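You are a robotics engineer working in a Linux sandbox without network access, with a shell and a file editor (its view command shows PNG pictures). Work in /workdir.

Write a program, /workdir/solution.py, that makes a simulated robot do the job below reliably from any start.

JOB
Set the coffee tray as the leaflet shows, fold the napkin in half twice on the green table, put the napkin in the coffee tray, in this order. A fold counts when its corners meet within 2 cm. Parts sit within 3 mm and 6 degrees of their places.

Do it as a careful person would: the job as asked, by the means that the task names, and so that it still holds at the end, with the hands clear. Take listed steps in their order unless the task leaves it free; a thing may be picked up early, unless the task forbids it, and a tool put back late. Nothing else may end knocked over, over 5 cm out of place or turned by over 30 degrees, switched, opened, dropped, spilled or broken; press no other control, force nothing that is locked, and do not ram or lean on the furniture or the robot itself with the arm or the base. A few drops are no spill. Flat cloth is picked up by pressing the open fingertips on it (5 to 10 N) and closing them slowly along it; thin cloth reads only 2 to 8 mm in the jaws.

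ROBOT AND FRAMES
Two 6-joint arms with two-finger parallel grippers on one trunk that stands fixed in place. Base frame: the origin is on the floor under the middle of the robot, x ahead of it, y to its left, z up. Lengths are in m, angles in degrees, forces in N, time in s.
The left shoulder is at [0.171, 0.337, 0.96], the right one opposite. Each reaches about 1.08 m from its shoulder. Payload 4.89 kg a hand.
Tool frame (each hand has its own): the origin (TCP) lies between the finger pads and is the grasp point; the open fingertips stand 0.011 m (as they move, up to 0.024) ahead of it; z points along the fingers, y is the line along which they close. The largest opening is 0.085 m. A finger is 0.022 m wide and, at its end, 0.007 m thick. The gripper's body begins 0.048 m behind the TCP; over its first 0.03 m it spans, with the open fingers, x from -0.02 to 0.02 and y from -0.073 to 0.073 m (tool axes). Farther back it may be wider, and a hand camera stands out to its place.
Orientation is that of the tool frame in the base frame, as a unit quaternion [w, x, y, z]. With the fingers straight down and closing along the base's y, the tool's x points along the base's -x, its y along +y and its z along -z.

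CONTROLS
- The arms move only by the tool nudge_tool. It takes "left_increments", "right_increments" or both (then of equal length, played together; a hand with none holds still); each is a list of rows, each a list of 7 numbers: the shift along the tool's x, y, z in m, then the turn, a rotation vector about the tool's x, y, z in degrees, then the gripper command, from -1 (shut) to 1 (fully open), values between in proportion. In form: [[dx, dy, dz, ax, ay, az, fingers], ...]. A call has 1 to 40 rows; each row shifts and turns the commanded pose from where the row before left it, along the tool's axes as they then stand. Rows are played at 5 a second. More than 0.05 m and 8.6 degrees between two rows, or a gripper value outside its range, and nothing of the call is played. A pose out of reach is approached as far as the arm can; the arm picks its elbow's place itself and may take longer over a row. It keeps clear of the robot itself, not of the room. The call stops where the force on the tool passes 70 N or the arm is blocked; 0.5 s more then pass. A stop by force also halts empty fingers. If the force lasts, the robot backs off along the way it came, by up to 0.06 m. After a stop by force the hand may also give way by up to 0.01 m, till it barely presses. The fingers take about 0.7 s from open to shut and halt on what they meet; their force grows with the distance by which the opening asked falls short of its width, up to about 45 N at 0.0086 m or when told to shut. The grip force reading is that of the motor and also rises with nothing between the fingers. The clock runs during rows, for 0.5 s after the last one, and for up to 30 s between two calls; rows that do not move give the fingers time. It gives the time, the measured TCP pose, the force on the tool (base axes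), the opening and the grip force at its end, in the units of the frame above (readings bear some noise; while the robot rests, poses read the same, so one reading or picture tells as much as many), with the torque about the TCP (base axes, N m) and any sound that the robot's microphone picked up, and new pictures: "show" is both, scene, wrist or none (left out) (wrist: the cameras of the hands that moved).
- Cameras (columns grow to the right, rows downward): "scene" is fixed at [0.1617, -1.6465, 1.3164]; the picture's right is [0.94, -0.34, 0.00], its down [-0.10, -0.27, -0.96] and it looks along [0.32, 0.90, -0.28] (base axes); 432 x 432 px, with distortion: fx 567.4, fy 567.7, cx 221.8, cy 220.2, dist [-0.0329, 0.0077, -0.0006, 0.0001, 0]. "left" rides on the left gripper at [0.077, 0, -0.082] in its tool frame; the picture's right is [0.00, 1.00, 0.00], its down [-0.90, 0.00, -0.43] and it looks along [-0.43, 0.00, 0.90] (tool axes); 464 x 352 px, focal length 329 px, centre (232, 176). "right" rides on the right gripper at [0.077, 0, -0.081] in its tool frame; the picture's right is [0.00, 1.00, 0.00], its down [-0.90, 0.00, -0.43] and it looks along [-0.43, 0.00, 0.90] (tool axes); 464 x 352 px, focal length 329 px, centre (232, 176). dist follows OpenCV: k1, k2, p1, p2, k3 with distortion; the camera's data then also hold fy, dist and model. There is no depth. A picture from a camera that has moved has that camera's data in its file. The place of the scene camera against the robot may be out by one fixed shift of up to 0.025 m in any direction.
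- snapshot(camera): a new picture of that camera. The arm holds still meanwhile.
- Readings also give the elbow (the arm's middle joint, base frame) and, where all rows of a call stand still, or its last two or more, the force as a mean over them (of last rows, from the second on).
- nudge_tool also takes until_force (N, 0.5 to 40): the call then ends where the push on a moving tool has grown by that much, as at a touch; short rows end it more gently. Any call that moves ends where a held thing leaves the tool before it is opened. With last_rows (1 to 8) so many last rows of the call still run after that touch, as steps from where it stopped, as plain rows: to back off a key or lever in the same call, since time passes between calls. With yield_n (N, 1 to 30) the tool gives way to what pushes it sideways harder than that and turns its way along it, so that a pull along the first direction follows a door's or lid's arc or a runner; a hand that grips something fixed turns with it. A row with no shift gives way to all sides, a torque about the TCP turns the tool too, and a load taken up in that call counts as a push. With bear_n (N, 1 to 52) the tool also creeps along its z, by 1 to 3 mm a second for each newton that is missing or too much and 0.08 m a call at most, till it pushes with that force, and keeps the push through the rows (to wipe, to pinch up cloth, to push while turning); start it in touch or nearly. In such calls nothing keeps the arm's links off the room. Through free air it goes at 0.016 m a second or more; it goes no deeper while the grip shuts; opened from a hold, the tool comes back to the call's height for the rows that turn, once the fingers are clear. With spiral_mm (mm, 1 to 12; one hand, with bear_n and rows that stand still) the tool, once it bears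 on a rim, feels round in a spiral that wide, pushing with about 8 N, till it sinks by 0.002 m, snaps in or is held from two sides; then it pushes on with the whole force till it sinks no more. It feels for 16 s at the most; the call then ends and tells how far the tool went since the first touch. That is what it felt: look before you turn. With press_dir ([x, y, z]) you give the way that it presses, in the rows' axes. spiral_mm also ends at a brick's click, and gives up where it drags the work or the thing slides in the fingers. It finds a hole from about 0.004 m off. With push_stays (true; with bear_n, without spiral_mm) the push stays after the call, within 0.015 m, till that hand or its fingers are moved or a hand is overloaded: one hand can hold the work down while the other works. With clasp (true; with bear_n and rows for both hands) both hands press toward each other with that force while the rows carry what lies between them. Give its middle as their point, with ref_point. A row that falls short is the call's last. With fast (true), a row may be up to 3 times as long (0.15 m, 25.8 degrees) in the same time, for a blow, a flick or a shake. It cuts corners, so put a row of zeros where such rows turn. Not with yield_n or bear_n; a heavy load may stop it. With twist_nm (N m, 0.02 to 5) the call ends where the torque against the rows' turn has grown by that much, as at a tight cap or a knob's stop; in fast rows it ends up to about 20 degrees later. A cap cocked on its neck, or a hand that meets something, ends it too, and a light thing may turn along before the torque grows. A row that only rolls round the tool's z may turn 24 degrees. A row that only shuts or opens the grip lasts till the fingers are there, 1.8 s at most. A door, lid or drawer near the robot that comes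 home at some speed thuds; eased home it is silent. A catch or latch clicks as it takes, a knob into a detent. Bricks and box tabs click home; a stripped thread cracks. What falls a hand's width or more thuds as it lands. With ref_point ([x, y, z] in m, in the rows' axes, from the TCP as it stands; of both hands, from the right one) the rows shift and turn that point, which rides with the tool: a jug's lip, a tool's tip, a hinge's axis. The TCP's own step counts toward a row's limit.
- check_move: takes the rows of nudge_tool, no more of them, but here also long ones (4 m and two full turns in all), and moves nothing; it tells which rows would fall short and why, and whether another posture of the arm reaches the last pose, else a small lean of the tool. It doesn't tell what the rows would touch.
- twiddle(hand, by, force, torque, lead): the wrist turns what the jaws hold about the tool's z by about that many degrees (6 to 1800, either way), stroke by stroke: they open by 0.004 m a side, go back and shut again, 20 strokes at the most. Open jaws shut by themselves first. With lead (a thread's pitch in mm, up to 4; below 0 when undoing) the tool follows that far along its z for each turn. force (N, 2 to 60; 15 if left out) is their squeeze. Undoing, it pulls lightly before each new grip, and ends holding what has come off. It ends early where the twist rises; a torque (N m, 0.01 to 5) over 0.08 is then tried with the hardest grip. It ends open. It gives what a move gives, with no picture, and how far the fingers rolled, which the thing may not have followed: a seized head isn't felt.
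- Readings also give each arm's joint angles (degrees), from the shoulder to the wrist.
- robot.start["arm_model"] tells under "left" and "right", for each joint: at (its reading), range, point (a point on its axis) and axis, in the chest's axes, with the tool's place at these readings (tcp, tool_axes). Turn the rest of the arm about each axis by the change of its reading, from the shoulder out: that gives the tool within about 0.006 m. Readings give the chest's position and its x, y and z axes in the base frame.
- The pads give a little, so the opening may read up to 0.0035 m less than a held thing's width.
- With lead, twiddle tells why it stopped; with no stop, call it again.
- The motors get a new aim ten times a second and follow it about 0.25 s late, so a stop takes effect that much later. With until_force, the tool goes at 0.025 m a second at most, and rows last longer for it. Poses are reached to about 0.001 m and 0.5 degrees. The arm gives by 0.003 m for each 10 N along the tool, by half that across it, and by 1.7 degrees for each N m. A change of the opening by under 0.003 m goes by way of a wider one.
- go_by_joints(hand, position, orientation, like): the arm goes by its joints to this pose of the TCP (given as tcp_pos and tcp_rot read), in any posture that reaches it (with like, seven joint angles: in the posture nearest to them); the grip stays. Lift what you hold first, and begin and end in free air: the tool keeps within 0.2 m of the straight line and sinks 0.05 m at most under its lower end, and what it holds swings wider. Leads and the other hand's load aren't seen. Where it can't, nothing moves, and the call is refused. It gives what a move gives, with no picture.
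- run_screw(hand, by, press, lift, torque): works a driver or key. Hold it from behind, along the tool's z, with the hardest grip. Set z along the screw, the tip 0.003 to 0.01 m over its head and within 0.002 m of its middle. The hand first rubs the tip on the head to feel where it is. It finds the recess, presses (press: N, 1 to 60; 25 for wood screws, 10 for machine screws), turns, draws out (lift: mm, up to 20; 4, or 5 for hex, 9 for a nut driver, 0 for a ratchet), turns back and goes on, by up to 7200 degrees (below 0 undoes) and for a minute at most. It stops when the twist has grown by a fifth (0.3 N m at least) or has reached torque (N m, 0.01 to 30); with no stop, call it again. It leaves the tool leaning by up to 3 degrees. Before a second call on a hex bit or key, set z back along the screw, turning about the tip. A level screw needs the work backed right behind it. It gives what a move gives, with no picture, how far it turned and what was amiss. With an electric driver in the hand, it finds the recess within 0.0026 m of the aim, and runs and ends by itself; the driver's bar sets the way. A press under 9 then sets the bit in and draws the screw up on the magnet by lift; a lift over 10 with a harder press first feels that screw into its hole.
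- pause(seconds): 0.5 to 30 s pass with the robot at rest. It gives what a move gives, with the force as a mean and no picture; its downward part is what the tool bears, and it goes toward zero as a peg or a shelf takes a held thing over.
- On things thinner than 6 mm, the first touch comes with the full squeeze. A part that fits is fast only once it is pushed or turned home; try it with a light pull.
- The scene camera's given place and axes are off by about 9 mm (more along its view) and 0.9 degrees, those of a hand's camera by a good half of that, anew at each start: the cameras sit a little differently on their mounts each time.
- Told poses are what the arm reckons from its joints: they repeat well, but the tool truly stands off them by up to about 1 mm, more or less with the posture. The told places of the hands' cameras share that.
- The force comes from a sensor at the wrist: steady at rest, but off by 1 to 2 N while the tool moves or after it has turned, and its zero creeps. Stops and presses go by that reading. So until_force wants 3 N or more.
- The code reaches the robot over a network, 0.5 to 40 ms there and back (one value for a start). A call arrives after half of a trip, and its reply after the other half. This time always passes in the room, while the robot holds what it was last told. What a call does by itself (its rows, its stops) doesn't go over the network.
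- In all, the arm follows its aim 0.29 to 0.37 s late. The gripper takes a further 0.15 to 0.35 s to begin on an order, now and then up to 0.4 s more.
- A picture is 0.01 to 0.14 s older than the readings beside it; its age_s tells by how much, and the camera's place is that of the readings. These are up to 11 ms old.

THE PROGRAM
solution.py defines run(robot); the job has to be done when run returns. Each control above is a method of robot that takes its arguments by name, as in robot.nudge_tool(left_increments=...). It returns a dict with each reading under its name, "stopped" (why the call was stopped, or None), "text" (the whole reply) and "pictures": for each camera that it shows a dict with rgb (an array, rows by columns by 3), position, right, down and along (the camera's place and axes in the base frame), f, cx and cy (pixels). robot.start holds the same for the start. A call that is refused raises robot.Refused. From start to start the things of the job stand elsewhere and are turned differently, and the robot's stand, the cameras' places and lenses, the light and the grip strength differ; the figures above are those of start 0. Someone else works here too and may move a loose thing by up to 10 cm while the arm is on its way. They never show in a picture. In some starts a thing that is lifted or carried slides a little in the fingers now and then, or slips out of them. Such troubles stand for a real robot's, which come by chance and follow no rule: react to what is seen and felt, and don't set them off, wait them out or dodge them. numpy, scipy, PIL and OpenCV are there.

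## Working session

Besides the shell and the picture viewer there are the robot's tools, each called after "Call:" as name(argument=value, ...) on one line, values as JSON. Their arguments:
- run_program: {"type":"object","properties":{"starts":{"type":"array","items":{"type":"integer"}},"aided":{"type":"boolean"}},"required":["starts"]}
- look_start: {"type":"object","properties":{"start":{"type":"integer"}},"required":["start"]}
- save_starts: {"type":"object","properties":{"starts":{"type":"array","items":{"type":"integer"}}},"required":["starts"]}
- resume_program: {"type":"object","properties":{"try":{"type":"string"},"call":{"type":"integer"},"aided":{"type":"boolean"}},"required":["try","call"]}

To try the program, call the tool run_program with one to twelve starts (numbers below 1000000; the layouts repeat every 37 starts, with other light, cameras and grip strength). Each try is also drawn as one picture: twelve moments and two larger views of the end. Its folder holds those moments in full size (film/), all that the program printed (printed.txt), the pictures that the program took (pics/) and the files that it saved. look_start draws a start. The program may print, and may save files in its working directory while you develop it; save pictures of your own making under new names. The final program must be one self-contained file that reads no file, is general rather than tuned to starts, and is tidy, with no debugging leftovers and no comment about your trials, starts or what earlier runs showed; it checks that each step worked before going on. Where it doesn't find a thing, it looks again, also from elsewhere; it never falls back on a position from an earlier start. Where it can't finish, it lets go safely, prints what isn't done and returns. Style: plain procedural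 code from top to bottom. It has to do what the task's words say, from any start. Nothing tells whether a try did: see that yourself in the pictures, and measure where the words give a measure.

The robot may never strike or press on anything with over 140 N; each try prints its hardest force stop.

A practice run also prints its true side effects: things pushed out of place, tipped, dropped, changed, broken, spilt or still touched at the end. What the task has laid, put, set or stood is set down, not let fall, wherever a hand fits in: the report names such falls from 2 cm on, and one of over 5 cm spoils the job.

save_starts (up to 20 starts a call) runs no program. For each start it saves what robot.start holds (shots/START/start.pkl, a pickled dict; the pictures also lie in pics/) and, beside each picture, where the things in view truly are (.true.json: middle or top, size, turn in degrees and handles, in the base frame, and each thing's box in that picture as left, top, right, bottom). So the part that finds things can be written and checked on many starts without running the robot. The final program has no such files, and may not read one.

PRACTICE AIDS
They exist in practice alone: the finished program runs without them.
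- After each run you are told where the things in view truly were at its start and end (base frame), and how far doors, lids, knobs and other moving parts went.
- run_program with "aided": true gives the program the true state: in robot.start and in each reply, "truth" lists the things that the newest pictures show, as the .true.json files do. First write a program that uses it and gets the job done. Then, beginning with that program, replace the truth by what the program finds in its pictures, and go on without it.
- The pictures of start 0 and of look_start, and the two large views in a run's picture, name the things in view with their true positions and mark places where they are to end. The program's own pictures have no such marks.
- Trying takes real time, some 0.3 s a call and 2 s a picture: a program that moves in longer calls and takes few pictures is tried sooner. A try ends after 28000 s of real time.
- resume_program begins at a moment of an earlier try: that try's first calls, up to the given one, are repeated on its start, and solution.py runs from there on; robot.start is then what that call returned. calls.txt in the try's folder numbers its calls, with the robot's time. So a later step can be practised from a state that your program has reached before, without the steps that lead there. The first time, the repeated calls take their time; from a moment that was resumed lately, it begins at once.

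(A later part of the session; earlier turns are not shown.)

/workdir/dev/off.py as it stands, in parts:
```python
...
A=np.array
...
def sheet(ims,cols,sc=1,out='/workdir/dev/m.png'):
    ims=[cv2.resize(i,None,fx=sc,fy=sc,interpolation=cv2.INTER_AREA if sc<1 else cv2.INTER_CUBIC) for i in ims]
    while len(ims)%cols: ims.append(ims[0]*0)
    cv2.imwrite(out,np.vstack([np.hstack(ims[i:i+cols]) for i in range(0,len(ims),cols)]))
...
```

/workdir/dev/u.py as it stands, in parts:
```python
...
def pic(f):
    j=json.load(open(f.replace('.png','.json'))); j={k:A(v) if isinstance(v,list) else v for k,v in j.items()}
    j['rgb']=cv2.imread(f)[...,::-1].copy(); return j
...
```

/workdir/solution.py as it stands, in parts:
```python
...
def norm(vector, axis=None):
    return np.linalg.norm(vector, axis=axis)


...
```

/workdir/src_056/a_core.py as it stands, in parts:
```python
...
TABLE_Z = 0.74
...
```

Call:
run_program(starts=[199,222,223,225,226,229,231,234,239,243,249,254])

```text
start 199: the program ran to its end; ended at 578 s after 271 calls; force stops 0; side effects: none; picture: runs/058_start199/film.png
truly, at the start (base frame, m): coffee beaker middle [0.638, 0.212, 0.768], turned -151.0 degrees; coffee beaker middle [0.753, 0.157, 0.768], turned -149.0 degrees; coffee beaker middle [0.67, 0.33, 0.768], turned 5.0 degrees; sugar pot middle [0.945, 0.144, 0.763], turned -26.0 degrees; sugar pot lid middle [0.78, 0.424, 0.755], turned 19.0 degrees; milk carafe middle [0.623, 0.098, 0.783], turned 158.0 degrees; napkin middle [0.772, -0.102, 0.74], its own corners [[0.609, 0.049, 0.741], [0.621, -0.253, 0.741], [0.925, -0.247, 0.741], [0.913, 0.055, 0.741]], 100% lying open; green table top [0.935, -0.12, 0.74], turned -90.0 degrees; coffee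 tray top [0.791, -0.461, 0.746], turned -90.0 degrees; coffee tray middle [0.76, -0.43, 0.749], turned -90.0 degrees
truly, at the end (base frame, m): coffee beaker middle [0.661, -0.337, 0.774], turned 171.0 degrees; coffee beaker middle [0.659, -0.432, 0.774], turned 168.0 degrees; coffee beaker middle [0.661, -0.527, 0.774], turned -45.0 degrees; sugar pot middle [0.839, -0.325, 0.769], turned -48.0 degrees; sugar pot lid middle [0.839, -0.325, 0.8], turned -20.0 degrees; milk carafe middle [0.748, -0.324, 0.789], turned 123.0 degrees; napkin middle [0.795, -0.476, 0.749], its own corners [[0.875, -0.539, 0.748], [0.865, -0.546, 0.747], [0.865, -0.548, 0.748], [0.862, -0.547, 0.749]], 28% lying open; green table top [0.935, -0.12, 0.74], turned -90.0 degrees; coffee tray top [0.794, -0.463, 0.746], turned -90.0 degrees; coffee tray middle [0.763, -0.432, 0.749], turned -90.0 degrees
Done: the tray is set and the folded napkin lies in it.

start 222: the program ran to its end; ended at 714 s after 327 calls; force stops 0; side effects: none; picture: runs/058_start222/film.png
truly, at the start (base frame, m): coffee beaker middle [0.754, 0.403, 0.768], turned 151.0 degrees; coffee beaker middle [0.666, 0.142, 0.768], turned -98.0 degrees; coffee beaker middle [0.693, 0.317, 0.768], turned -30.0 degrees; sugar pot middle [0.793, 0.215, 0.763], turned 142.0 degrees; sugar pot lid middle [0.85, 0.357, 0.755], turned -86.0 degrees; milk carafe middle [0.934, 0.223, 0.783], turned 125.0 degrees; napkin middle [0.831, -0.041, 0.74], its own corners [[0.65, 0.086, 0.741], [0.702, -0.211, 0.741], [1.002, -0.164, 0.741], [0.949, 0.134, 0.741]], 100% lying open; green table top [0.935, -0.07, 0.74], turned -90.0 degrees; coffee tray top [0.791, -0.411, 0.746], turned -90.0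 degrees; coffee tray middle [0.76, -0.38, 0.749], turned -90.0 degrees
truly, at the end (base frame, m): coffee beaker middle [0.655, -0.479, 0.774], turned 69.0 degrees; coffee beaker middle [0.667, -0.289, 0.774], turned -131.0 degrees; coffee beaker middle [0.661, -0.384, 0.774], turned -74.0 degrees; sugar pot middle [0.846, -0.287, 0.769], turned 86.0 degrees; sugar pot lid middle [0.846, -0.287, 0.8], turned -135.0 degrees; milk carafe middle [0.756, -0.282, 0.789], turned 83.0 degrees; napkin middle [0.788, -0.435, 0.749], its own corners [[0.857, -0.504, 0.749], [0.858, -0.508, 0.747], [0.856, -0.51, 0.747], [0.851, -0.507, 0.748]], 28% lying open; green table top [0.935, -0.07, 0.74], turned -90.0 degrees; coffee tray top [0.793, -0.423, 0.746], turned -94.0 degrees; coffee tray middle [0.764, -0.39, 0.749], turned -94.0 degrees
Done: the tray is set and the folded napkin lies in it.

start 223: the program ran to its end; ended at 548 s after 257 calls; force stops 0; side effects: none; picture: runs/058_start223/film.png
truly, at the start (base frame, m): coffee beaker middle [0.755, 0.154, 0.768], turned 100.0 degrees; coffee beaker middle [0.786, 0.396, 0.768], turned 22.0 degrees; coffee beaker middle [0.958, 0.271, 0.768], turned 120.0 degrees; sugar pot middle [0.664, 0.311, 0.763], turned -179.0 degrees; sugar pot lid middle [0.866, 0.147, 0.755], turned -71.0 degrees; milk carafe middle [0.793, 0.236, 0.783], turned 94.0 degrees; napkin middle [0.825, -0.057, 0.74], its own corners [[0.655, 0.085, 0.741], [0.682, -0.216, 0.741], [0.985, -0.194, 0.741], [0.958, 0.107, 0.741]], 100% lying open; green table top [0.985, -0.07, 0.74], turned -90.0 degrees; coffee tray top [0.841, -0.411, 0.746], turned -90.0 degrees; coffee tray middle [0.81, -0.38, 0.749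], turned -90.0 degrees
truly, at the end (base frame, m): coffee beaker middle [0.708, -0.285, 0.774], turned 73.0 degrees; coffee beaker middle [0.707, -0.379, 0.774], turned -40.0 degrees; coffee beaker middle [0.707, -0.475, 0.774], turned 58.0 degrees; sugar pot middle [0.886, -0.27, 0.769], turned 141.0 degrees; sugar pot lid middle [0.886, -0.271, 0.8], turned -96.0 degrees; milk carafe middle [0.796, -0.271, 0.789], turned 64.0 degrees; napkin middle [0.84, -0.418, 0.749], its own corners [[0.917, -0.481, 0.749], [0.917, -0.484, 0.747], [0.916, -0.486, 0.747], [0.911, -0.484, 0.748]], 28% lying open; green table top [0.985, -0.07, 0.74], turned -90.0 degrees; coffee tray top [0.842, -0.41, 0.746], turned -90.0 degrees
Done: the tray is set and the folded napkin lies in it.

start 225: the program ran to its end; ended at 584 s after 269 calls; force stops 0; side effects: none; picture: runs/058_start225/film.png
truly, at the start (base frame, m): coffee beaker middle [0.668, 0.148, 0.768], turned -173.0 degrees; coffee beaker middle [0.815, 0.132, 0.768], turned 20.0 degrees; coffee beaker middle [0.705, 0.28, 0.768], turned 98.0 degrees; sugar pot middle [0.884, 0.322, 0.763], turned -67.0 degrees; sugar pot lid middle [0.781, 0.395, 0.755], turned 24.0 degrees; milk carafe middle [0.936, 0.145, 0.783], turned -100.0 degrees; napkin middle [0.822, -0.111, 0.74], its own corners [[0.656, 0.036, 0.741], [0.675, -0.266, 0.741], [0.978, -0.253, 0.741], [0.959, 0.049, 0.741]], 100% lying open; green table top [0.935, -0.12, 0.74], turned -90.0 degrees; coffee tray top [0.791, -0.461, 0.746], turned -90.0 degrees; coffee tray middle [0.76, -0.43, 0.749], turned -90.0 degrees
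truly, at the end (base frame, m): coffee beaker middle [0.656, -0.335, 0.774], turned 151.0 degrees; coffee beaker middle [0.657, -0.431, 0.774], turned -17.0 degrees; coffee beaker middle [0.657, -0.526, 0.774], turned 51.0 degrees; sugar pot middle [0.835, -0.323, 0.769], turned -128.0 degrees; sugar pot lid middle [0.836, -0.323, 0.8], turned -40.0 degrees; milk carafe middle [0.746, -0.323, 0.789], turned -149.0 degrees; napkin middle [0.785, -0.471, 0.75], its own corners [[0.862, -0.535, 0.749], [0.864, -0.532, 0.747], [0.863, -0.534, 0.747], [0.856, -0.535, 0.748]], 27% lying open; green table top [0.935, -0.12, 0.74], turned -90.0 degrees; coffee tray top [0.791, -0.461, 0.746], turned -90.0 degrees; coffee tray middle [0.76, -0.43, 0.749], turned -90.0 degrees
Done: the tray is set and the folded napkin lies in it.

start 226: the program ran to its end; ended at 591 s after 288 calls; force stops 0; side effects: none; picture: runs/058_start226/film.png
truly, at the start (base frame, m): coffee beaker middle [0.879, 0.397, 0.768], turned 55.0 degrees; coffee beaker middle [0.665, 0.362, 0.768], turned -83.0 degrees; coffee beaker middle [0.697, 0.251, 0.768], turned -93.0 degrees; sugar pot middle [0.786, 0.253, 0.763], turned 154.0 degrees; sugar pot lid middle [0.724, 0.571, 0.755], turned 120.0 degrees; milk carafe middle [0.725, 0.436, 0.783], turned -12.0 degrees; napkin middle [0.768, 0.038, 0.74], its own corners [[0.599, 0.182, 0.741], [0.624, -0.12, 0.741], [0.927, -0.1, 0.741], [0.902, 0.201, 0.741]], 100% lying open; green table top [0.935, 0.03, 0.74], turned -90.0 degrees; coffee tray top [0.791, -0.311, 0.746], turned -90.0 degrees; coffee tray middle [0.76, -0.28, 0.749], turned -90.0 degrees
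truly, at the end (base frame, m): coffee beaker middle [0.659, -0.375, 0.774], turned -10.0 degrees; sugar pot middle [0.835, -0.172, 0.769], turned 127.0 degrees; sugar pot lid middle [0.835, -0.173, 0.8], turned 57.0 degrees; milk carafe middle [0.745, -0.172, 0.789], turned -56.0 degrees; napkin middle [0.793, -0.318, 0.75], its own corners [[0.864, -0.382, 0.749], [0.863, -0.387, 0.747], [0.866, -0.39, 0.748], [0.86, -0.383, 0.749]], 27% lying open
Done: the tray is set and the folded napkin lies in it.

start 229: the program ran to its end; ended at 634 s after 296 calls; force stops 0; side effects: none; picture: runs/058_start229/film.png
truly, at the start (base frame, m): coffee beaker middle [0.703, 0.231, 0.768], turned 29.0 degrees; coffee beaker middle [1.019, 0.412, 0.768], turned -39.0 degrees; coffee beaker middle [0.695, 0.351, 0.768], turned 103.0 degrees; sugar pot middle [0.831, 0.214, 0.763], turned -68.0 degrees; sugar pot lid middle [0.888, 0.351, 0.755], turned -104.0 degrees; milk carafe middle [0.804, 0.468, 0.783], turned 114.0 degrees; napkin middle [0.837, -0.018, 0.74], its own corners [[0.677, 0.135, 0.741], [0.684, -0.167, 0.741], [0.988, -0.165, 0.741], [0.98, 0.137, 0.741]], 100% lying open; green table top [0.985, -0.02, 0.74], turned -90.0 degrees; coffee tray top [0.841, -0.361, 0.746], turned -90.0 degrees; coffee tray middle [0.81, -0.33, 0.749], turned -90.0 degrees
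truly, at the end (base frame, m): coffee beaker middle [0.702, -0.231, 0.774], turned 0.0 degrees; coffee beaker middle [0.702, -0.421, 0.774], turned -105.0 degrees; coffee beaker middle [0.702, -0.327, 0.774], turned 42.0 degrees; sugar pot middle [0.88, -0.218, 0.769], turned -84.0 degrees; sugar pot lid middle [0.879, -0.218, 0.8], turned -103.0 degrees; milk carafe middle [0.79, -0.218, 0.789], turned 109.0 degrees; napkin middle [0.836, -0.362, 0.75], its own corners [[0.912, -0.426, 0.749], [0.909, -0.43, 0.747], [0.911, -0.432, 0.748], [0.907, -0.43, 0.749]], 28% lying open; green table top [0.985, -0.02, 0.74], turned -90.0 degrees; coffee tray top [0.837, -0.358, 0.746], turned -90.0 degrees
Done: the tray is set and the folded napkin lies in it.

start 231: the program ran to its end; ended at 617 s after 287 calls; force stops 0; side effects: none; picture: runs/058_start231/film.png
truly, at the start (base frame, m): coffee beaker middle [0.642, 0.37, 0.768], turned -168.0 degrees; coffee beaker middle [0.714, 0.285, 0.768], turned 173.0 degrees; coffee beaker middle [0.733, 0.206, 0.768], turned 114.0 degrees; sugar pot middle [0.854, 0.248, 0.763], turned 171.0 degrees; sugar pot lid middle [0.765, 0.455, 0.755], turned 45.0 degrees; milk carafe middle [0.869, 0.414, 0.783], turned -48.0 degrees; napkin middle [0.786, 0.004, 0.74], its own corners [[0.622, 0.154, 0.741], [0.636, -0.148, 0.741], [0.94, -0.14, 0.741], [0.926, 0.162, 0.741]], 100% lying open; green table top [0.935, -0.02, 0.74], turned -90.0 degrees; coffee tray top [0.791, -0.361, 0.746], turned -90.0 degrees; coffee tray middle [0.76, -0.33, 0.749], turned -90.0 degrees
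truly, at the end (base frame, m): coffee beaker middle [0.652, -0.42, 0.774], turned 137.0 degrees; coffee beaker middle [0.655, -0.325, 0.774], turned 134.0 degrees; coffee beaker middle [0.659, -0.23, 0.774], turned 63.0 degrees; sugar pot middle [0.838, -0.223, 0.769], turned 124.0 degrees; sugar pot lid middle [0.837, -0.224, 0.8], turned -15.0 degrees; milk carafe middle [0.748, -0.22, 0.789], turned -102.0 degrees; napkin middle [0.785, -0.366, 0.751], its own corners [[0.859, -0.433, 0.749], [0.858, -0.431, 0.747], [0.859, -0.434, 0.747], [0.857, -0.434, 0.749]], 26% lying open; green table top [0.935, -0.02, 0.74], turned -90.0 degrees; coffee tray top [0.787, -0.361, 0.746], turned -92.0 degrees
Done: the tray is set and the folded napkin lies in it.

start 234: the program ran to its end; ended at 608 s after 279 calls; force stops 0; side effects: none; picture: runs/058_start234/film.png
truly, at the start (base frame, m): coffee beaker middle [0.739, 0.196, 0.768], turned 25.0 degrees; coffee beaker middle [0.848, 0.2, 0.768], turned -45.0 degrees; coffee beaker middle [0.658, 0.271, 0.768], turned -58.0 degrees; sugar pot middle [0.8, 0.375, 0.763], turned 36.0 degrees; sugar pot lid middle [0.77, 0.496, 0.755], turned 78.0 degrees; milk carafe middle [0.644, 0.161, 0.783], turned 69.0 degrees; napkin middle [0.764, -0.064, 0.74], its own corners [[0.604, 0.089, 0.741], [0.611, -0.213, 0.741], [0.915, -0.211, 0.741], [0.907, 0.091, 0.741]], 100% lying open; green table top [0.935, -0.07, 0.74], turned -90.0 degrees; coffee tray top [0.791, -0.411, 0.746], turned -90.0 degrees; coffee tray middle [0.76, -0.38, 0.749], turned -90.0 degrees
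truly, at the end (base frame, m): coffee beaker middle [0.659, -0.382, 0.774], turned -11.0 degrees; coffee beaker middle [0.66, -0.478, 0.774], turned -101.0 degrees; coffee beaker middle [0.658, -0.287, 0.774], turned -94.0 degrees; sugar pot middle [0.836, -0.272, 0.769], turned -114.0 degrees; sugar pot lid middle [0.835, -0.272, 0.8], turned -85.0 degrees; milk carafe middle [0.746, -0.273, 0.789], turned 36.0 degrees; napkin middle [0.795, -0.419, 0.749], its own corners [[0.872, -0.482, 0.749], [0.869, -0.485, 0.747], [0.87, -0.486, 0.748], [0.868, -0.485, 0.749]], 27% lying open; green table top [0.935, -0.07, 0.74], turned -90.0 degrees; coffee tray top [0.793, -0.412, 0.746], turned -90.0 degrees; coffee tray middle [0.762, -0.381, 0.749], turned -90.0 degrees
Done: the tray is set and the folded napkin lies in it.

start 239: the program ran to its end; ended at 690 s after 316 calls; force stops 0; side effects: none; picture: runs/058_start239/film.png
truly, at the start (base frame, m): coffee beaker middle [0.673, 0.361, 0.768], turned 173.0 degrees; coffee beaker middle [0.914, 0.311, 0.768], turned -24.0 degrees; coffee beaker middle [0.779, 0.413, 0.768], turned 6.0 degrees; sugar pot middle [0.791, 0.557, 0.763], turned -179.0 degrees; sugar pot lid middle [0.697, 0.588, 0.755], turned -37.0 degrees; milk carafe middle [0.781, 0.331, 0.783], turned 75.0 degrees; napkin middle [0.787, 0.087, 0.74], its own corners [[0.627, 0.241, 0.741], [0.633, -0.061, 0.741], [0.937, -0.061, 0.741], [0.931, 0.241, 0.741]], 100% lying open; green table top [0.935, 0.08, 0.74], turned -90.0 degrees; coffee tray top [0.791, -0.261, 0.746], turned -90.0 degrees; coffee tray middle [0.76, -0.23, 0.749], turned -90.0 degrees
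truly, at the end (base frame, m): coffee beaker middle [0.662, -0.136, 0.774], turned 136.0 degrees; coffee beaker middle [0.656, -0.326, 0.774], turned -63.0 degrees; coffee beaker middle [0.66, -0.231, 0.774], turned -40.0 degrees; sugar pot middle [0.841, -0.128, 0.769], turned 134.0 degrees; sugar pot lid middle [0.841, -0.129, 0.8], turned -98.0 degrees; milk carafe middle [0.751, -0.125, 0.789], turned 89.0 degrees; napkin middle [0.787, -0.274, 0.749], its own corners [[0.861, -0.342, 0.749], [0.857, -0.344, 0.747], [0.857, -0.346, 0.748], [0.856, -0.345, 0.749]], 28% lying open; green table top [0.935, 0.08, 0.74], turned -90.0 degrees; coffee tray top [0.792, -0.265, 0.746], turned -92.0 degrees
Done: the tray is set and the folded napkin lies in it.

start 243: the program ran to its end; ended at 647 s after 304 calls; force stops 0; side effects: none; picture: runs/058_start243/film.png
truly, at the start (base frame, m): coffee beaker middle [0.757, 0.416, 0.768], turned 123.0 degrees; coffee beaker middle [0.623, 0.264, 0.768], turned 176.0 degrees; coffee beaker middle [0.729, 0.527, 0.768], turned -159.0 degrees; sugar pot middle [0.875, 0.366, 0.763], turned 179.0 degrees; sugar pot lid middle [0.936, 0.513, 0.755], turned -81.0 degrees; milk carafe middle [0.766, 0.311, 0.783], turned 138.0 degrees; napkin middle [0.819, 0.059, 0.741], its own corners [[0.641, 0.19, 0.741], [0.688, -0.109, 0.741], [0.988, -0.066, 0.742], [0.942, 0.231, 0.741]], 100% lying open; green table top [0.935, 0.03, 0.74], turned -90.0 degrees; coffee tray top [0.791, -0.311, 0.746], turned -90.0 degrees; coffee tray middle [0.76, -0.28, 0.749], turned -90.0 degrees
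truly, at the end (base frame, m): coffee beaker middle [0.661, -0.284, 0.774], turned 82.0 degrees; coffee beaker middle [0.661, -0.189, 0.774], turned 147.0 degrees; coffee beaker middle [0.663, -0.379, 0.774], turned 130.0 degrees; sugar pot middle [0.839, -0.176, 0.769], turned 180.0 degrees; sugar pot lid middle [0.839, -0.176, 0.8], turned -92.0 degrees; milk carafe middle [0.749, -0.176, 0.789], turned 145.0 degrees; napkin middle [0.788, -0.326, 0.749], its own corners [[0.864, -0.391, 0.748], [0.864, -0.391, 0.747], [0.863, -0.393, 0.747], [0.858, -0.394, 0.748]], 28% lying open; green table top [0.935, 0.03, 0.74], turned -90.0 degrees; coffee tray top [0.795, -0.314, 0.746], turned -90.0 degrees
Done: the tray is set and the folded napkin lies in it.

start 249: the program ran to its end; ended at 664 s after 306 calls; force stops 0; side effects: none; picture: runs/058_start249/film.png
truly, at the start (base frame, m): coffee beaker middle [0.646, 0.304, 0.768], turned 40.0 degrees; coffee beaker middle [0.578, 0.2, 0.768], turned -154.0 degrees; coffee beaker middle [0.846, 0.221, 0.768], turned -107.0 degrees; sugar pot middle [0.906, 0.362, 0.763], turned -23.0 degrees; sugar pot lid middle [0.811, 0.364, 0.755], turned 43.0 degrees; milk carafe middle [0.696, 0.195, 0.783], turned 172.0 degrees; napkin middle [0.759, 0.014, 0.74], its own corners [[0.592, 0.159, 0.741], [0.613, -0.142, 0.741], [0.917, -0.126, 0.741], [0.895, 0.176, 0.741]], 100% lying open; green table top [0.935, -0.02, 0.74], turned -90.0 degrees; coffee tray top [0.791, -0.361, 0.746], turned -90.0 degrees; coffee tray middle [0.76, -0.33, 0.749], turned -90.0 degrees
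truly, at the end (base frame, m): coffee beaker middle [0.665, -0.326, 0.774], turned -3.0 degrees; coffee beaker middle [0.666, -0.231, 0.774], turned 28.0 degrees; coffee beaker middle [0.663, -0.421, 0.774], turned -162.0 degrees; sugar pot middle [0.845, -0.222, 0.769], turned 175.0 degrees; sugar pot lid middle [0.844, -0.222, 0.8], turned -116.0 degrees; milk carafe middle [0.754, -0.22, 0.789], turned 145.0 degrees; napkin middle [0.798, -0.37, 0.749], its own corners [[0.872, -0.438, 0.749], [0.868, -0.438, 0.747], [0.869, -0.441, 0.748], [0.869, -0.44, 0.749]], 28% lying open; green table top [0.935, -0.02, 0.74], turned -90.0 degrees; coffee tray top [0.798, -0.359, 0.746], turned -91.0 degrees
Done: the tray is set and the folded napkin lies in it.

start 254: the program ran to its end; ended at 716 s after 325 calls; force stops 0; side effects: none; picture: runs/058_start254/film.png
truly, at the start (base frame, m): coffee beaker middle [0.836, 0.374, 0.768], turned -143.0 degrees; coffee beaker middle [0.892, 0.122, 0.768], turned 79.0 degrees; coffee beaker middle [0.679, 0.306, 0.768], turned -95.0 degrees; sugar pot middle [0.713, 0.433, 0.763], turned -102.0 degrees; sugar pot lid middle [0.84, 0.223, 0.755], turned 122.0 degrees; milk carafe middle [0.736, 0.105, 0.783], turned -5.0 degrees; napkin middle [0.79, -0.111, 0.74], its own corners [[0.621, 0.033, 0.741], [0.646, -0.268, 0.741], [0.949, -0.25, 0.741], [0.924, 0.052, 0.741]], 100% lying open; green table top [0.935, -0.12, 0.74], turned -90.0 degrees; coffee tray top [0.791, -0.461, 0.746], turned -90.0 degrees; coffee tray middle [0.76, -0.43, 0.749], turned -90.0 degrees
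truly, at the end (base frame, m): coffee beaker middle [0.646, -0.522, 0.774], turned 136.0 degrees; coffee beaker middle [0.651, -0.428, 0.774], turned 16.0 degrees; coffee beaker middle [0.656, -0.333, 0.774], turned -139.0 degrees; sugar pot middle [0.835, -0.328, 0.769], turned -169.0 degrees; sugar pot lid middle [0.834, -0.329, 0.8], turned 67.0 degrees; milk carafe middle [0.745, -0.324, 0.789], turned -41.0 degrees; napkin middle [0.779, -0.472, 0.749], its own corners [[0.853, -0.54, 0.749], [0.852, -0.541, 0.747], [0.852, -0.543, 0.748], [0.848, -0.542, 0.749]], 27% lying open; green table top [0.935, -0.12, 0.74], turned -90.0 degrees; coffee tray top [0.784, -0.465, 0.746], turned -93.0 degrees; coffee tray middle [0.754, -0.433, 0.749], turned -93.0 degrees
Done: the tray is set and the folded napkin lies in it.
```

```bash
cd /workdir && cat > dev/t65.py <<'E'
import numpy as np,cv2,glob
from scipy.optimize import least_squares
# beakers, pot, lid, carafe, napkin corners, tray (top x, y, turn) as reported at the end
T={199:([(.661,-.337),(.659,-.432),(.661,-.527)],(.839,-.325),(.839,-.325),(.748,-.324),[(.875,-.539),(.865,-.546),(.865,-.548),(.862,-.547)],(.794,-.463,-90)),
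222:([(.655,-.479),(.667,-.289),(.661,-.384)],(.846,-.287),(.846,-.287),(.756,-.282),[(.857,-.504),(.858,-.508),(.856,-.51),(.851,-.507)],(.793,-.423,-94)),
223:([(.708,-.285),(.707,-.379),(.707,-.475)],(.886,-.27),(.886,-.271),(.796,-.271),[(.917,-.481),(.917,-.484),(.916,-.486),(.911,-.484)],(.842,-.41,-90)),
225:([(.656,-.335),(.657,-.431),(.657,-.526)],(.835,-.323),(.836,-.323),(.746,-.323),[(.862,-.535),(.864,-.532),(.863,-.534),(.856,-.535)],(.791,-.461,-90)),
229:([(.702,-.231),(.702,-.421),(.702,-.327)],(.88,-.218),(.879,-.218),(.79,-.218),[(.912,-.426),(.909,-.43),(.911,-.432),(.907,-.43)],(.837,-.358,-90)),
231:([(.652,-.42),(.655,-.325),(.659,-.23)],(.838,-.223),(.837,-.224),(.748,-.22),[(.859,-.433),(.858,-.431),(.859,-.434),(.857,-.434)],(.787,-.361,-92)),
234:([(.659,-.382),(.66,-.478),(.658,-.287)],(.836,-.272),(.835,-.272),(.746,-.273),[(.872,-.482),(.869,-.485),(.87,-.486),(.868,-.485)],(.793,-.412,-90)),
239:([(.662,-.136),(.656,-.326),(.66,-.231)],(.841,-.128),(.841,-.129),(.751,-.125),[(.861,-.342),(.857,-.344),(.857,-.346),(.856,-.345)],(.792,-.265,-92)),
243:([(.661,-.284),(.661,-.189),(.663,-.379)],(.839,-.176),(.839,-.176),(.749,-.176),[(.864,-.391),(.864,-.391),(.863,-.393),(.858,-.394)],(.795,-.314,-90)),
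249:([(.665,-.326),(.666,-.231),(.663,-.421)],(.845,-.222),(.844,-.222),(.754,-.22),[(.872,-.438),(.868,-.438),(.869,-.441),(.869,-.44)],(.798,-.359,-91)),
254:([(.646,-.522),(.651,-.428),(.656,-.333)],(.835,-.328),(.834,-.329),(.745,-.324),[(.853,-.54),(.852,-.541),(.852,-.543),(.848,-.542)],(.784,-.465,-93))}
P=np.array([(-.103,.0947),(-.103,0),(-.103,-.0947),(.075,.108),(.075,.108),(-.015,.108)])-[.031,-.031]
for s,(b,pot,lid,car,c,t) in T.items():
    Q=np.array(sorted(b,key=lambda p:-p[1])+[pot,lid,car]); c=np.array(c)
    def err(a):
        a=np.radians(a+90); R=np.array([[np.cos(a),-np.sin(a)],[np.sin(a),np.cos(a)]])
        return np.linalg.norm(Q-t[:2]-P@R.T,axis=1)*1000
    best=min((err(t[2]+d) for d in np.linspace(-.5,.5,11)),key=max)
    print(s,'parts mm (told turn)',err(t[2]).max().round(1),'within rounding of turn',best.max().round(1),'corners mm',(np.linalg.norm(c[:,None]-c,axis=2).max()*1000).round(1))
ims=[]
for run in sorted(glob.glob('runs/058_start*')):
    im=cv2.imread(sorted(glob.glob(run+'/pics/*_right.png'))[-1]); cv2.putText(im,run[-3:],(3,22),0,.8,(0,255,255),2); ims.append(im)
cv2.imwrite('dev/m.png',cv2.resize(np.vstack([np.hstack(ims[i:i+4]) for i in (0,4,8)]),None,fx=.85,fy=.85,interpolation=cv2.INTER_AREA))
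E
python dev/t65.py; cmp solution.py runs/058_start254/solution.py && echo same; grep -n -i -E "open\(|truth|dbg|start [0-9]|trial|todo" solution.py; python -m pyflakes solution.py 2>&1 | head; cp -r src src_058
```

```text
199 parts mm (told turn) 1.4 within rounding of turn 1.2 corners mm 15.3
222 parts mm (told turn) 1.8 within rounding of turn 0.7 corners mm 7.1
223 parts mm (told turn) 1.6 within rounding of turn 1.5 corners mm 6.7
225 parts mm (told turn) 1.4 within rounding of turn 1.4 corners mm 8.5
229 parts mm (told turn) 2.2 within rounding of turn 1.9 corners mm 6.4
231 parts mm (told turn) 2.3 within rounding of turn 1.7 corners mm 3.2
234 parts mm (told turn) 2.5 within rounding of turn 1.2 corners mm 5.0
239 parts mm (told turn) 2.0 within rounding of turn 1.7 corners mm 5.8
243 parts mm (told turn) 2.4 within rounding of turn 1.6 corners mm 6.7
249 parts mm (told turn) 1.3 within rounding of turn 1.3 corners mm 4.2
254 parts mm (told turn) 1.3 within rounding of turn 1.1 corners mm 5.4
same
437:        def misfit(trial):
438:            tried = [mounted(view, trial) for view in views]
441:            return np.concatenate(gaps + [trial * [100, 100, 100, 50, 50, 50]])
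python3.13: No module named pyflakes
```

View /workdir/dev/m.png

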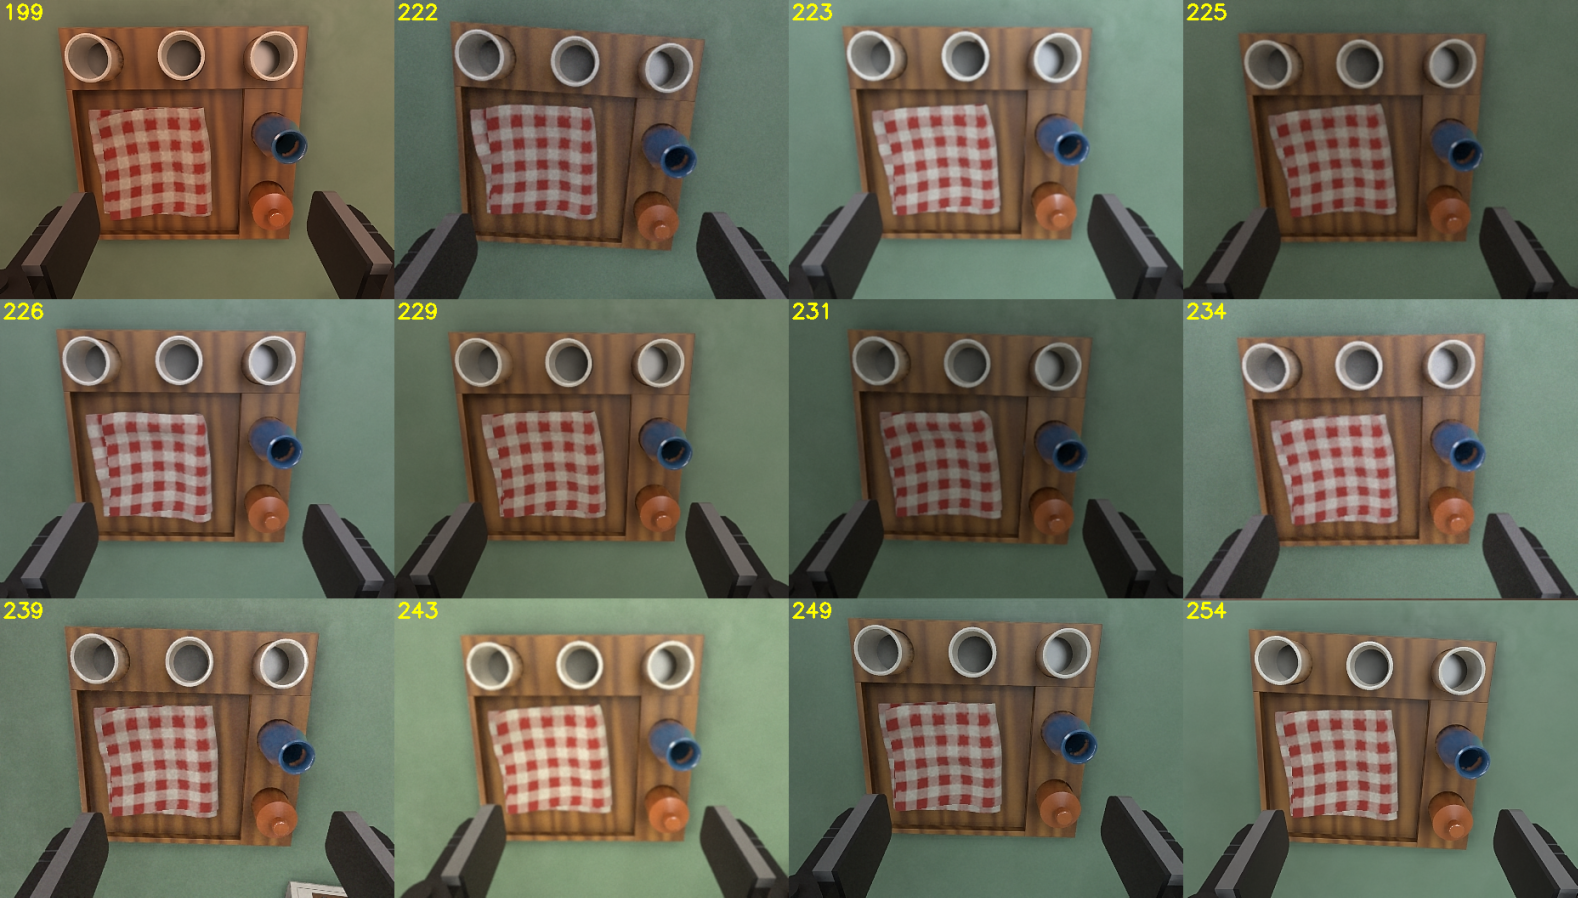

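View /workdir/runs/058_start226/film.png

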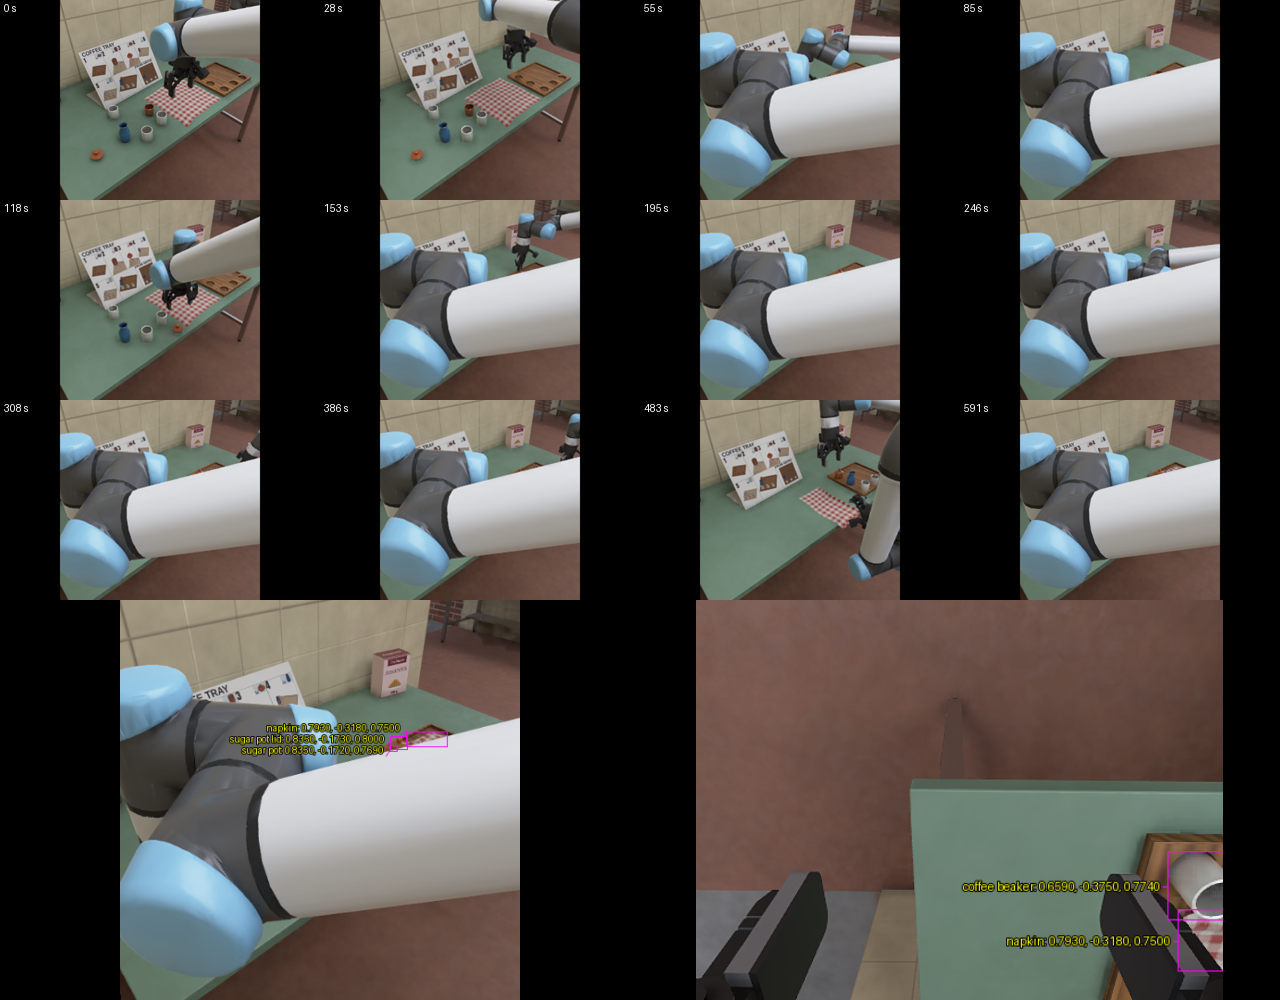

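```bash
cd /workdir && grep -n -E "look_at\(|look\(|find_again|recover_fallen|^def " src/d_parts.py src/d_right.py | head -90; cat > dev/t66.py <<'E'
exec(open('/workdir/dev/off.py').read())
for run in sorted(glob.glob('runs/058_start*')):
    line=[]
    for f in sorted(glob.glob(run+'/pics/*.json')):
        if 'scene' in f or '/000' in f: continue
        p=pic(f[:-4]+'png'); e=A(p['position']); a=A(p['along']); d=(TABLE_Z-e[2])/a[2]
        line.append('%s%d'%(f.split('_')[-1][0].upper(),round(d*100)))
    print(run[-3:],' '.join(line[14:]))
E
python dev/t66.py
```

```text
src/d_parts.py:5:def obstacles(but=None):
src/d_parts.py:12:def off_way(tops, start, end):
src/d_parts.py:17:def hand_points(width):
src/d_parts.py:28:def clearance(position, rotation, width, tops):
src/d_parts.py:35:def hold_position(kind, foot, rotation):
src/d_parts.py:42:def plan_hold(hand, kind, foot, tilts, tops, play_room=0.024):
src/d_parts.py:57:def plan_place(part, tilts, play_room=0.014):
src/d_parts.py:63:def plan_pick(hand, part):
src/d_parts.py:71:def pick(hand, part):
src/d_parts.py:82:        view = look(hand)
src/d_parts.py:86:            find_again(hand, part, part["foot"])
src/d_parts.py:104:    find_again(hand, part, part["foot"])
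src/d_parts.py:108:def let_go(hand, width):
src/d_parts.py:114:def held_foot(hand, kind):
src/d_parts.py:119:def set_down(hand, part):
src/d_parts.py:129:def slide_in_fingers(view, kind):
src/d_parts.py:137:def low_way(hand, part, end, rotation):
src/d_parts.py:162:def carry(hand, part, foot, rotation):
src/d_parts.py:180:            find_again(hand, part, here)
src/d_parts.py:182:        slide = slide_in_fingers(look(hand), kind)
src/d_parts.py:192:def bare_spots(tops):
src/d_parts.py:201:def relay_spot(part, tilt):
src/d_parts.py:217:def spare_spot(part, tilt):
src/d_parts.py:227:def move_over(part, choose_spot):
src/d_parts.py:239:def look_at_tray():
src/d_parts.py:241:    view = look_at("right", in_tray((0, 0.02), TRAY_TOP_Z), 0.36)
src/d_parts.py:244:        views = [view, look_at("right", in_tray((0, 0), TRAY_TOP_Z), 0.52, tilt=-5)]
src/d_parts.py:254:def press_home(part, foot):
src/d_parts.py:267:def seat(part, place, z):
src/d_parts.py:299:        find_again("right", part, foot)
src/d_parts.py:304:def set_tray():
src/d_right.py:5:def plan_righting(hand, kind, middle, axis, tops):
src/d_right.py:28:def make_room(part):
src/d_right.py:37:def stand_up(part, middle, axis):
src/d_right.py:74:def right_if_leaning(part, spot, least_lean):
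src/d_right.py:82:    close = [look_at(hand, target, 0.26, from_shoulder(hand, spot) + swing, 10) for swing in (-70, 0, 70)]
src/d_right.py:95:def recover_fallen(part, views):
199 L42 L42 L24 L19 L19 R24 R18 R18 R18 R38 L24 L15 L15 R24 R15 R19 R21 R38 R24 R19 R19 R19 R38 R38 R24 R19 R18 R19 R38 R38 R24 R18 R19 R19 R38 R38 R27 R20 R20 R23 R38 R38 R48 L28 R28 R36 R36 L29 R30 R32 R32 R38 R36 R38
222 L42 L42 R27 R20 R20 R20 R38 L24 L15 L16 R24 R15 R20 R21 R38 R38 L24 L36 L24 L19 L19 R24 R19 R19 R19 R38 R24 R19 R19 R18 R38 R27 R20 R20 R20 R38 R38 L24 L19 L19 R24 R36 R24 R36 R24 R36 R24 R18 R19 R18 R38 R38 R48 L28 R28 R36 R36 L29 R30 R32 R32 R38 R36 R38
223 L42 L42 R25 R19 R19 R19 R38 R26 R16 R21 R23 R38 R27 R20 R20 R20 R38 R24 R18 R19 R19 R38 L24 L18 L18 R24 R19 R19 R19 R38 L24 L19 L19 R24 R19 R19 R19 R38 R38 R48 L28 R28 R36 R36 R46 L29 R30 R32 R32 R38 R36 R38
225 L42 L42 L24 L18 L18 R24 R18 R18 R18 R38 L24 L15 L15 R24 R15 R19 R21 R38 L25 L19 L19 R24 R19 R19 R19 R38 R24 R19 R19 R19 R38 R38 R24 R19 R20 R19 R38 R25 R19 R19 R22 R38 R48 L28 R28 R36 R36 L29 R30 R32 R32 R38 R36 R38
226 L42 L42 R26 R20 R20 R20 R38 L24 L15 L15 R24 R15 R19 R21 R38 L24 L19 L20 R24 R19 R19 R19 R38 R24 R36 R24 R19 R19 R19 R38 R27 R20 R20 R20 R38 R38 L24 L18 L18 R24 R18 R19 R19 R38 R38 R48 L28 R28 R36 R36 L29 R30 R32 R32 R38 R36 R38
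229 L42 L42 L24 L36 R27 R20 R20 R20 R38 L24 L15 L15 R24 R15 R20 R21 R38 L24 L19 L19 R24 R19 R19 R19 R38 R24 R19 R19 R19 R38 L24 L18 L19 R24 R19 R19 R19 R38 R38 L25 L19 L19 R24 R19 R19 R19 R38 R48 L28 R28 R36 R36 L29 R30 R32 R32 R38 R36 R38
231 L42 L42 L24 L36 L24 L20 L18 R24 R18 R18 R18 R38 L24 L15 L15 R24 R15 R19 R21 R38 L24 L19 L19 R24 R19 R19 R19 R38 R25 R19 R19 R19 R38 R38 R25 R19 R19 R19 R38 R27 R20 R20 R23 R38 R38 R48 R58 L28 R28 R36 R36 L29 R30 R32 R32 R38 R36 R38
234 L42 L42 L24 L18 L18 R24 R18 R19 R19 R38 L24 L15 L22 R24 R15 R20 R21 R38 R38 R24 R19 R19 R19 R38 R24 R19 R19 R19 R38 R24 R19 R19 R20 R38 R38 L24 L18 L19 R24 R19 R19 R19 R38 R38 R48 L28 R28 R36 R36 L29 R30 R32 R32 R38 R36 R38
239 L42 L42 L24 L18 L19 R24 R18 R18 R18 R38 L24 L15 L18 R24 R15 R19 R21 R38 L24 L19 L19 R24 R19 R19 R19 R38 L24 L18 L19 R24 R19 R19 R18 R38 L24 L18 L19 R24 R19 R19 R19 R38 R38 L24 L19 L18 R24 R19 R19 R19 R38 R48 L28 R28 R36 L36 L29 R29 L32 L32 R38 R36 R38
243 L42 L42 L24 L18 L18 R24 R18 R18 R18 R38 L23 L15 L15 R24 R15 R19 R21 R38 L24 L19 L19 R24 R19 R19 R19 R38 R24 R18 R19 R19 R38 R38 L24 L18 L19 R24 R18 R19 R19 R38 R38 L24 L18 L18 R24 R18 R19 R19 R38 R48 L28 R28 R36 R36 L29 R29 R32 R32 R38 R36 R38
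249 L42 L42 L42 L42 L42 L42 R42 R42 L30 L30 L30 L24 L18 L21 R24 R23 R18 R18 R38 R38 L24 L15 L21 R24 R22 R17 R21 R38 R38 R24 R19 R19 R19 R38 R24 R19 R19 R19 R38 R25 R19 R19 R19 R38 L24 L19 L18 R24 R19 R19 R19 R38 R48 L28 R28 R36 R36 R46 L29 R30 R32 R32 R38 R36 R38
254 L42 L42 L24 L18 L18 R24 R18 R18 R18 R38 R38 L24 L15 L15 R24 R15 R19 R21 R38 R24 R36 R24 R19 R19 R19 R38 R38 R26 R19 R19 R19 R38 R38 L24 L19 L18 R24 R19 R36 R24 R18 R19 R19 R38 R38 L24 L19 L19 R24 R19 R19 R19 R38 R48 L28 R28 R36 R36 L29 R29 R32 R32 R38 R36 R38
```

```bash
cd /workdir && sed -n 71,106p src/d_parts.py; sed -n 162,190p src/d_parts.py; cat > dev/t67.py <<'E'
exec(open('/workdir/dev/off.py').read())
ims=[]
for s,idx in ((222,range(39,47)),(254,range(33,39)),(249,[0,8,9,10,11,12])):
    fs=[f for f in sorted(glob.glob('runs/058_start%d/pics/*.png'%s)) if 'scene' not in f and '/000' not in f][14:]
    for i in idx:
        im=cv2.imread(fs[i]); cv2.putText(im,'%d/%s'%(s,fs[i].split('/')[-1][:5]),(3,22),0,.8,(0,255,255),2); ims.append(im)
sheet(ims,5,.68)
E
python dev/t67.py
```

```text
def pick(hand, part):
    """Take a part from where it stands; give the hand's tilt, or None where it is not held."""
    kind, width = part["kind"], PARTS[part["kind"]]["width"]
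    park(OTHER[hand])
    for _ in range(4):
        plan = plan_pick(hand, part)
        if plan is None:
            return None
        rotation = downward(*plan[1:])
        above = hold_position(kind, part["foot"], rotation) + EZ * 0.09
        move({hand: way_to(hand, above, rotation, OPEN)}, hold=1)
        view = look(hand)
        foot, clear = locate(view, kind, part["foot"], 0.015)
        if clear < 0.55:
            dbg("RES not there", kind, clear, foot, part["foot"])  #DBG
            find_again(hand, part, part["foot"])
            return None
        if any(sure > 0.75 and not is_known(other) for sure, _, other in find_parts(view, PARTS)):
            dbg("RES stranger", find_parts(view, PARTS))  #DBG
            state["loose"] = []
            return None
        shift, part["foot"] = norm(foot - part["foot"]), foot
        if shift < 0.005:
            break
    dbg_found(hand, part, clear, plan)  #DBG
    position = hold_position(kind, part["foot"], rotation)
    move({hand: [(position + EZ * 0.07, None, width + 0.024)]}, step=0.02)
    if not try_move({hand: [(position, None, None)]}, step=0.01, hold=1, until_force=8):
        move({hand: [(None, None, width - 0.011)]}, rows=5, hold=2)
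        dbg_held(hand, "gripped")  #DBG
        if abs(opening(hand) + 0.0007 - width) < 0.004:
            return plan[2]
    let_go(hand, width)
    find_again(hand, part, part["foot"])
    return None

def carry(hand, part, foot, rotation):
    """Bring the held part over a place; give how far it has slid in the fingers, or None where it did not arrive.

    A part that has slid far is set down to be taken anew; one that has slipped out is looked for.
    """
    kind, width = part["kind"], PARTS[part["kind"]]["width"]
    way = low_way(hand, part, foot, rotation)
    before_tray = max(1, sum(off_tray(foot) > 0.04 for foot, _ in way))
    slide = 0.0
    for leg in (way[:1], way[1:before_tray], way[before_tray:]):
        if not leg:
            continue
        stops = [(hold_position(kind, foot + EZ * slide, aim), aim, None) for foot, aim in leg]
        stopped = try_move({hand: stops}, step=0.012 if kind in ("lid", "carafe") else 0.022, hold=1)
        here = held_foot(hand, kind)
        if opening(hand) < width - 0.005:
            dbg("RES LOST", kind, here, stopped)  #DBG
            let_go(hand, width)
            find_again(hand, part, here)
            return None
        slide = slide_in_fingers(look(hand), kind)
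        dbg_held(hand, "carried %.1f" % (slide * 1000), new=False)  #DBG
        free = norm(obstacles(part)[:, :2] - here[:2], 1).min() > 0.06 and off_tray(here) > 0.03
        if stopped or slide > 0.012 and free:
            dbg("RES SLID", kind, stopped)  #DBG
            set_down(hand, part)
            return None
    return slide
```

View /workdir/dev/m.png

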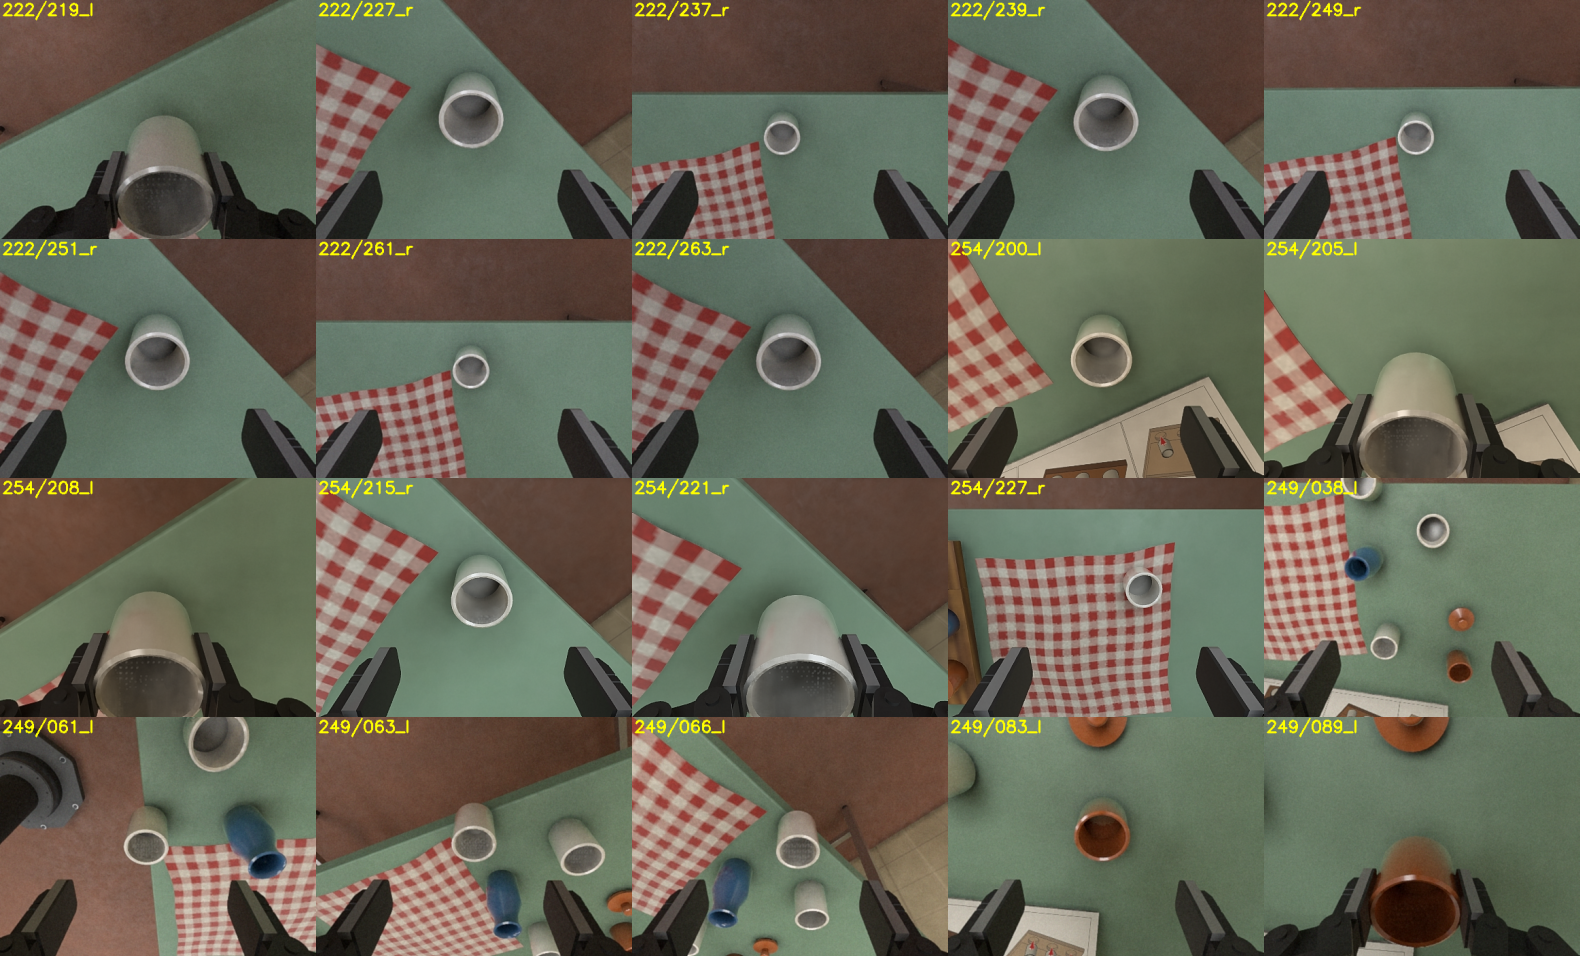

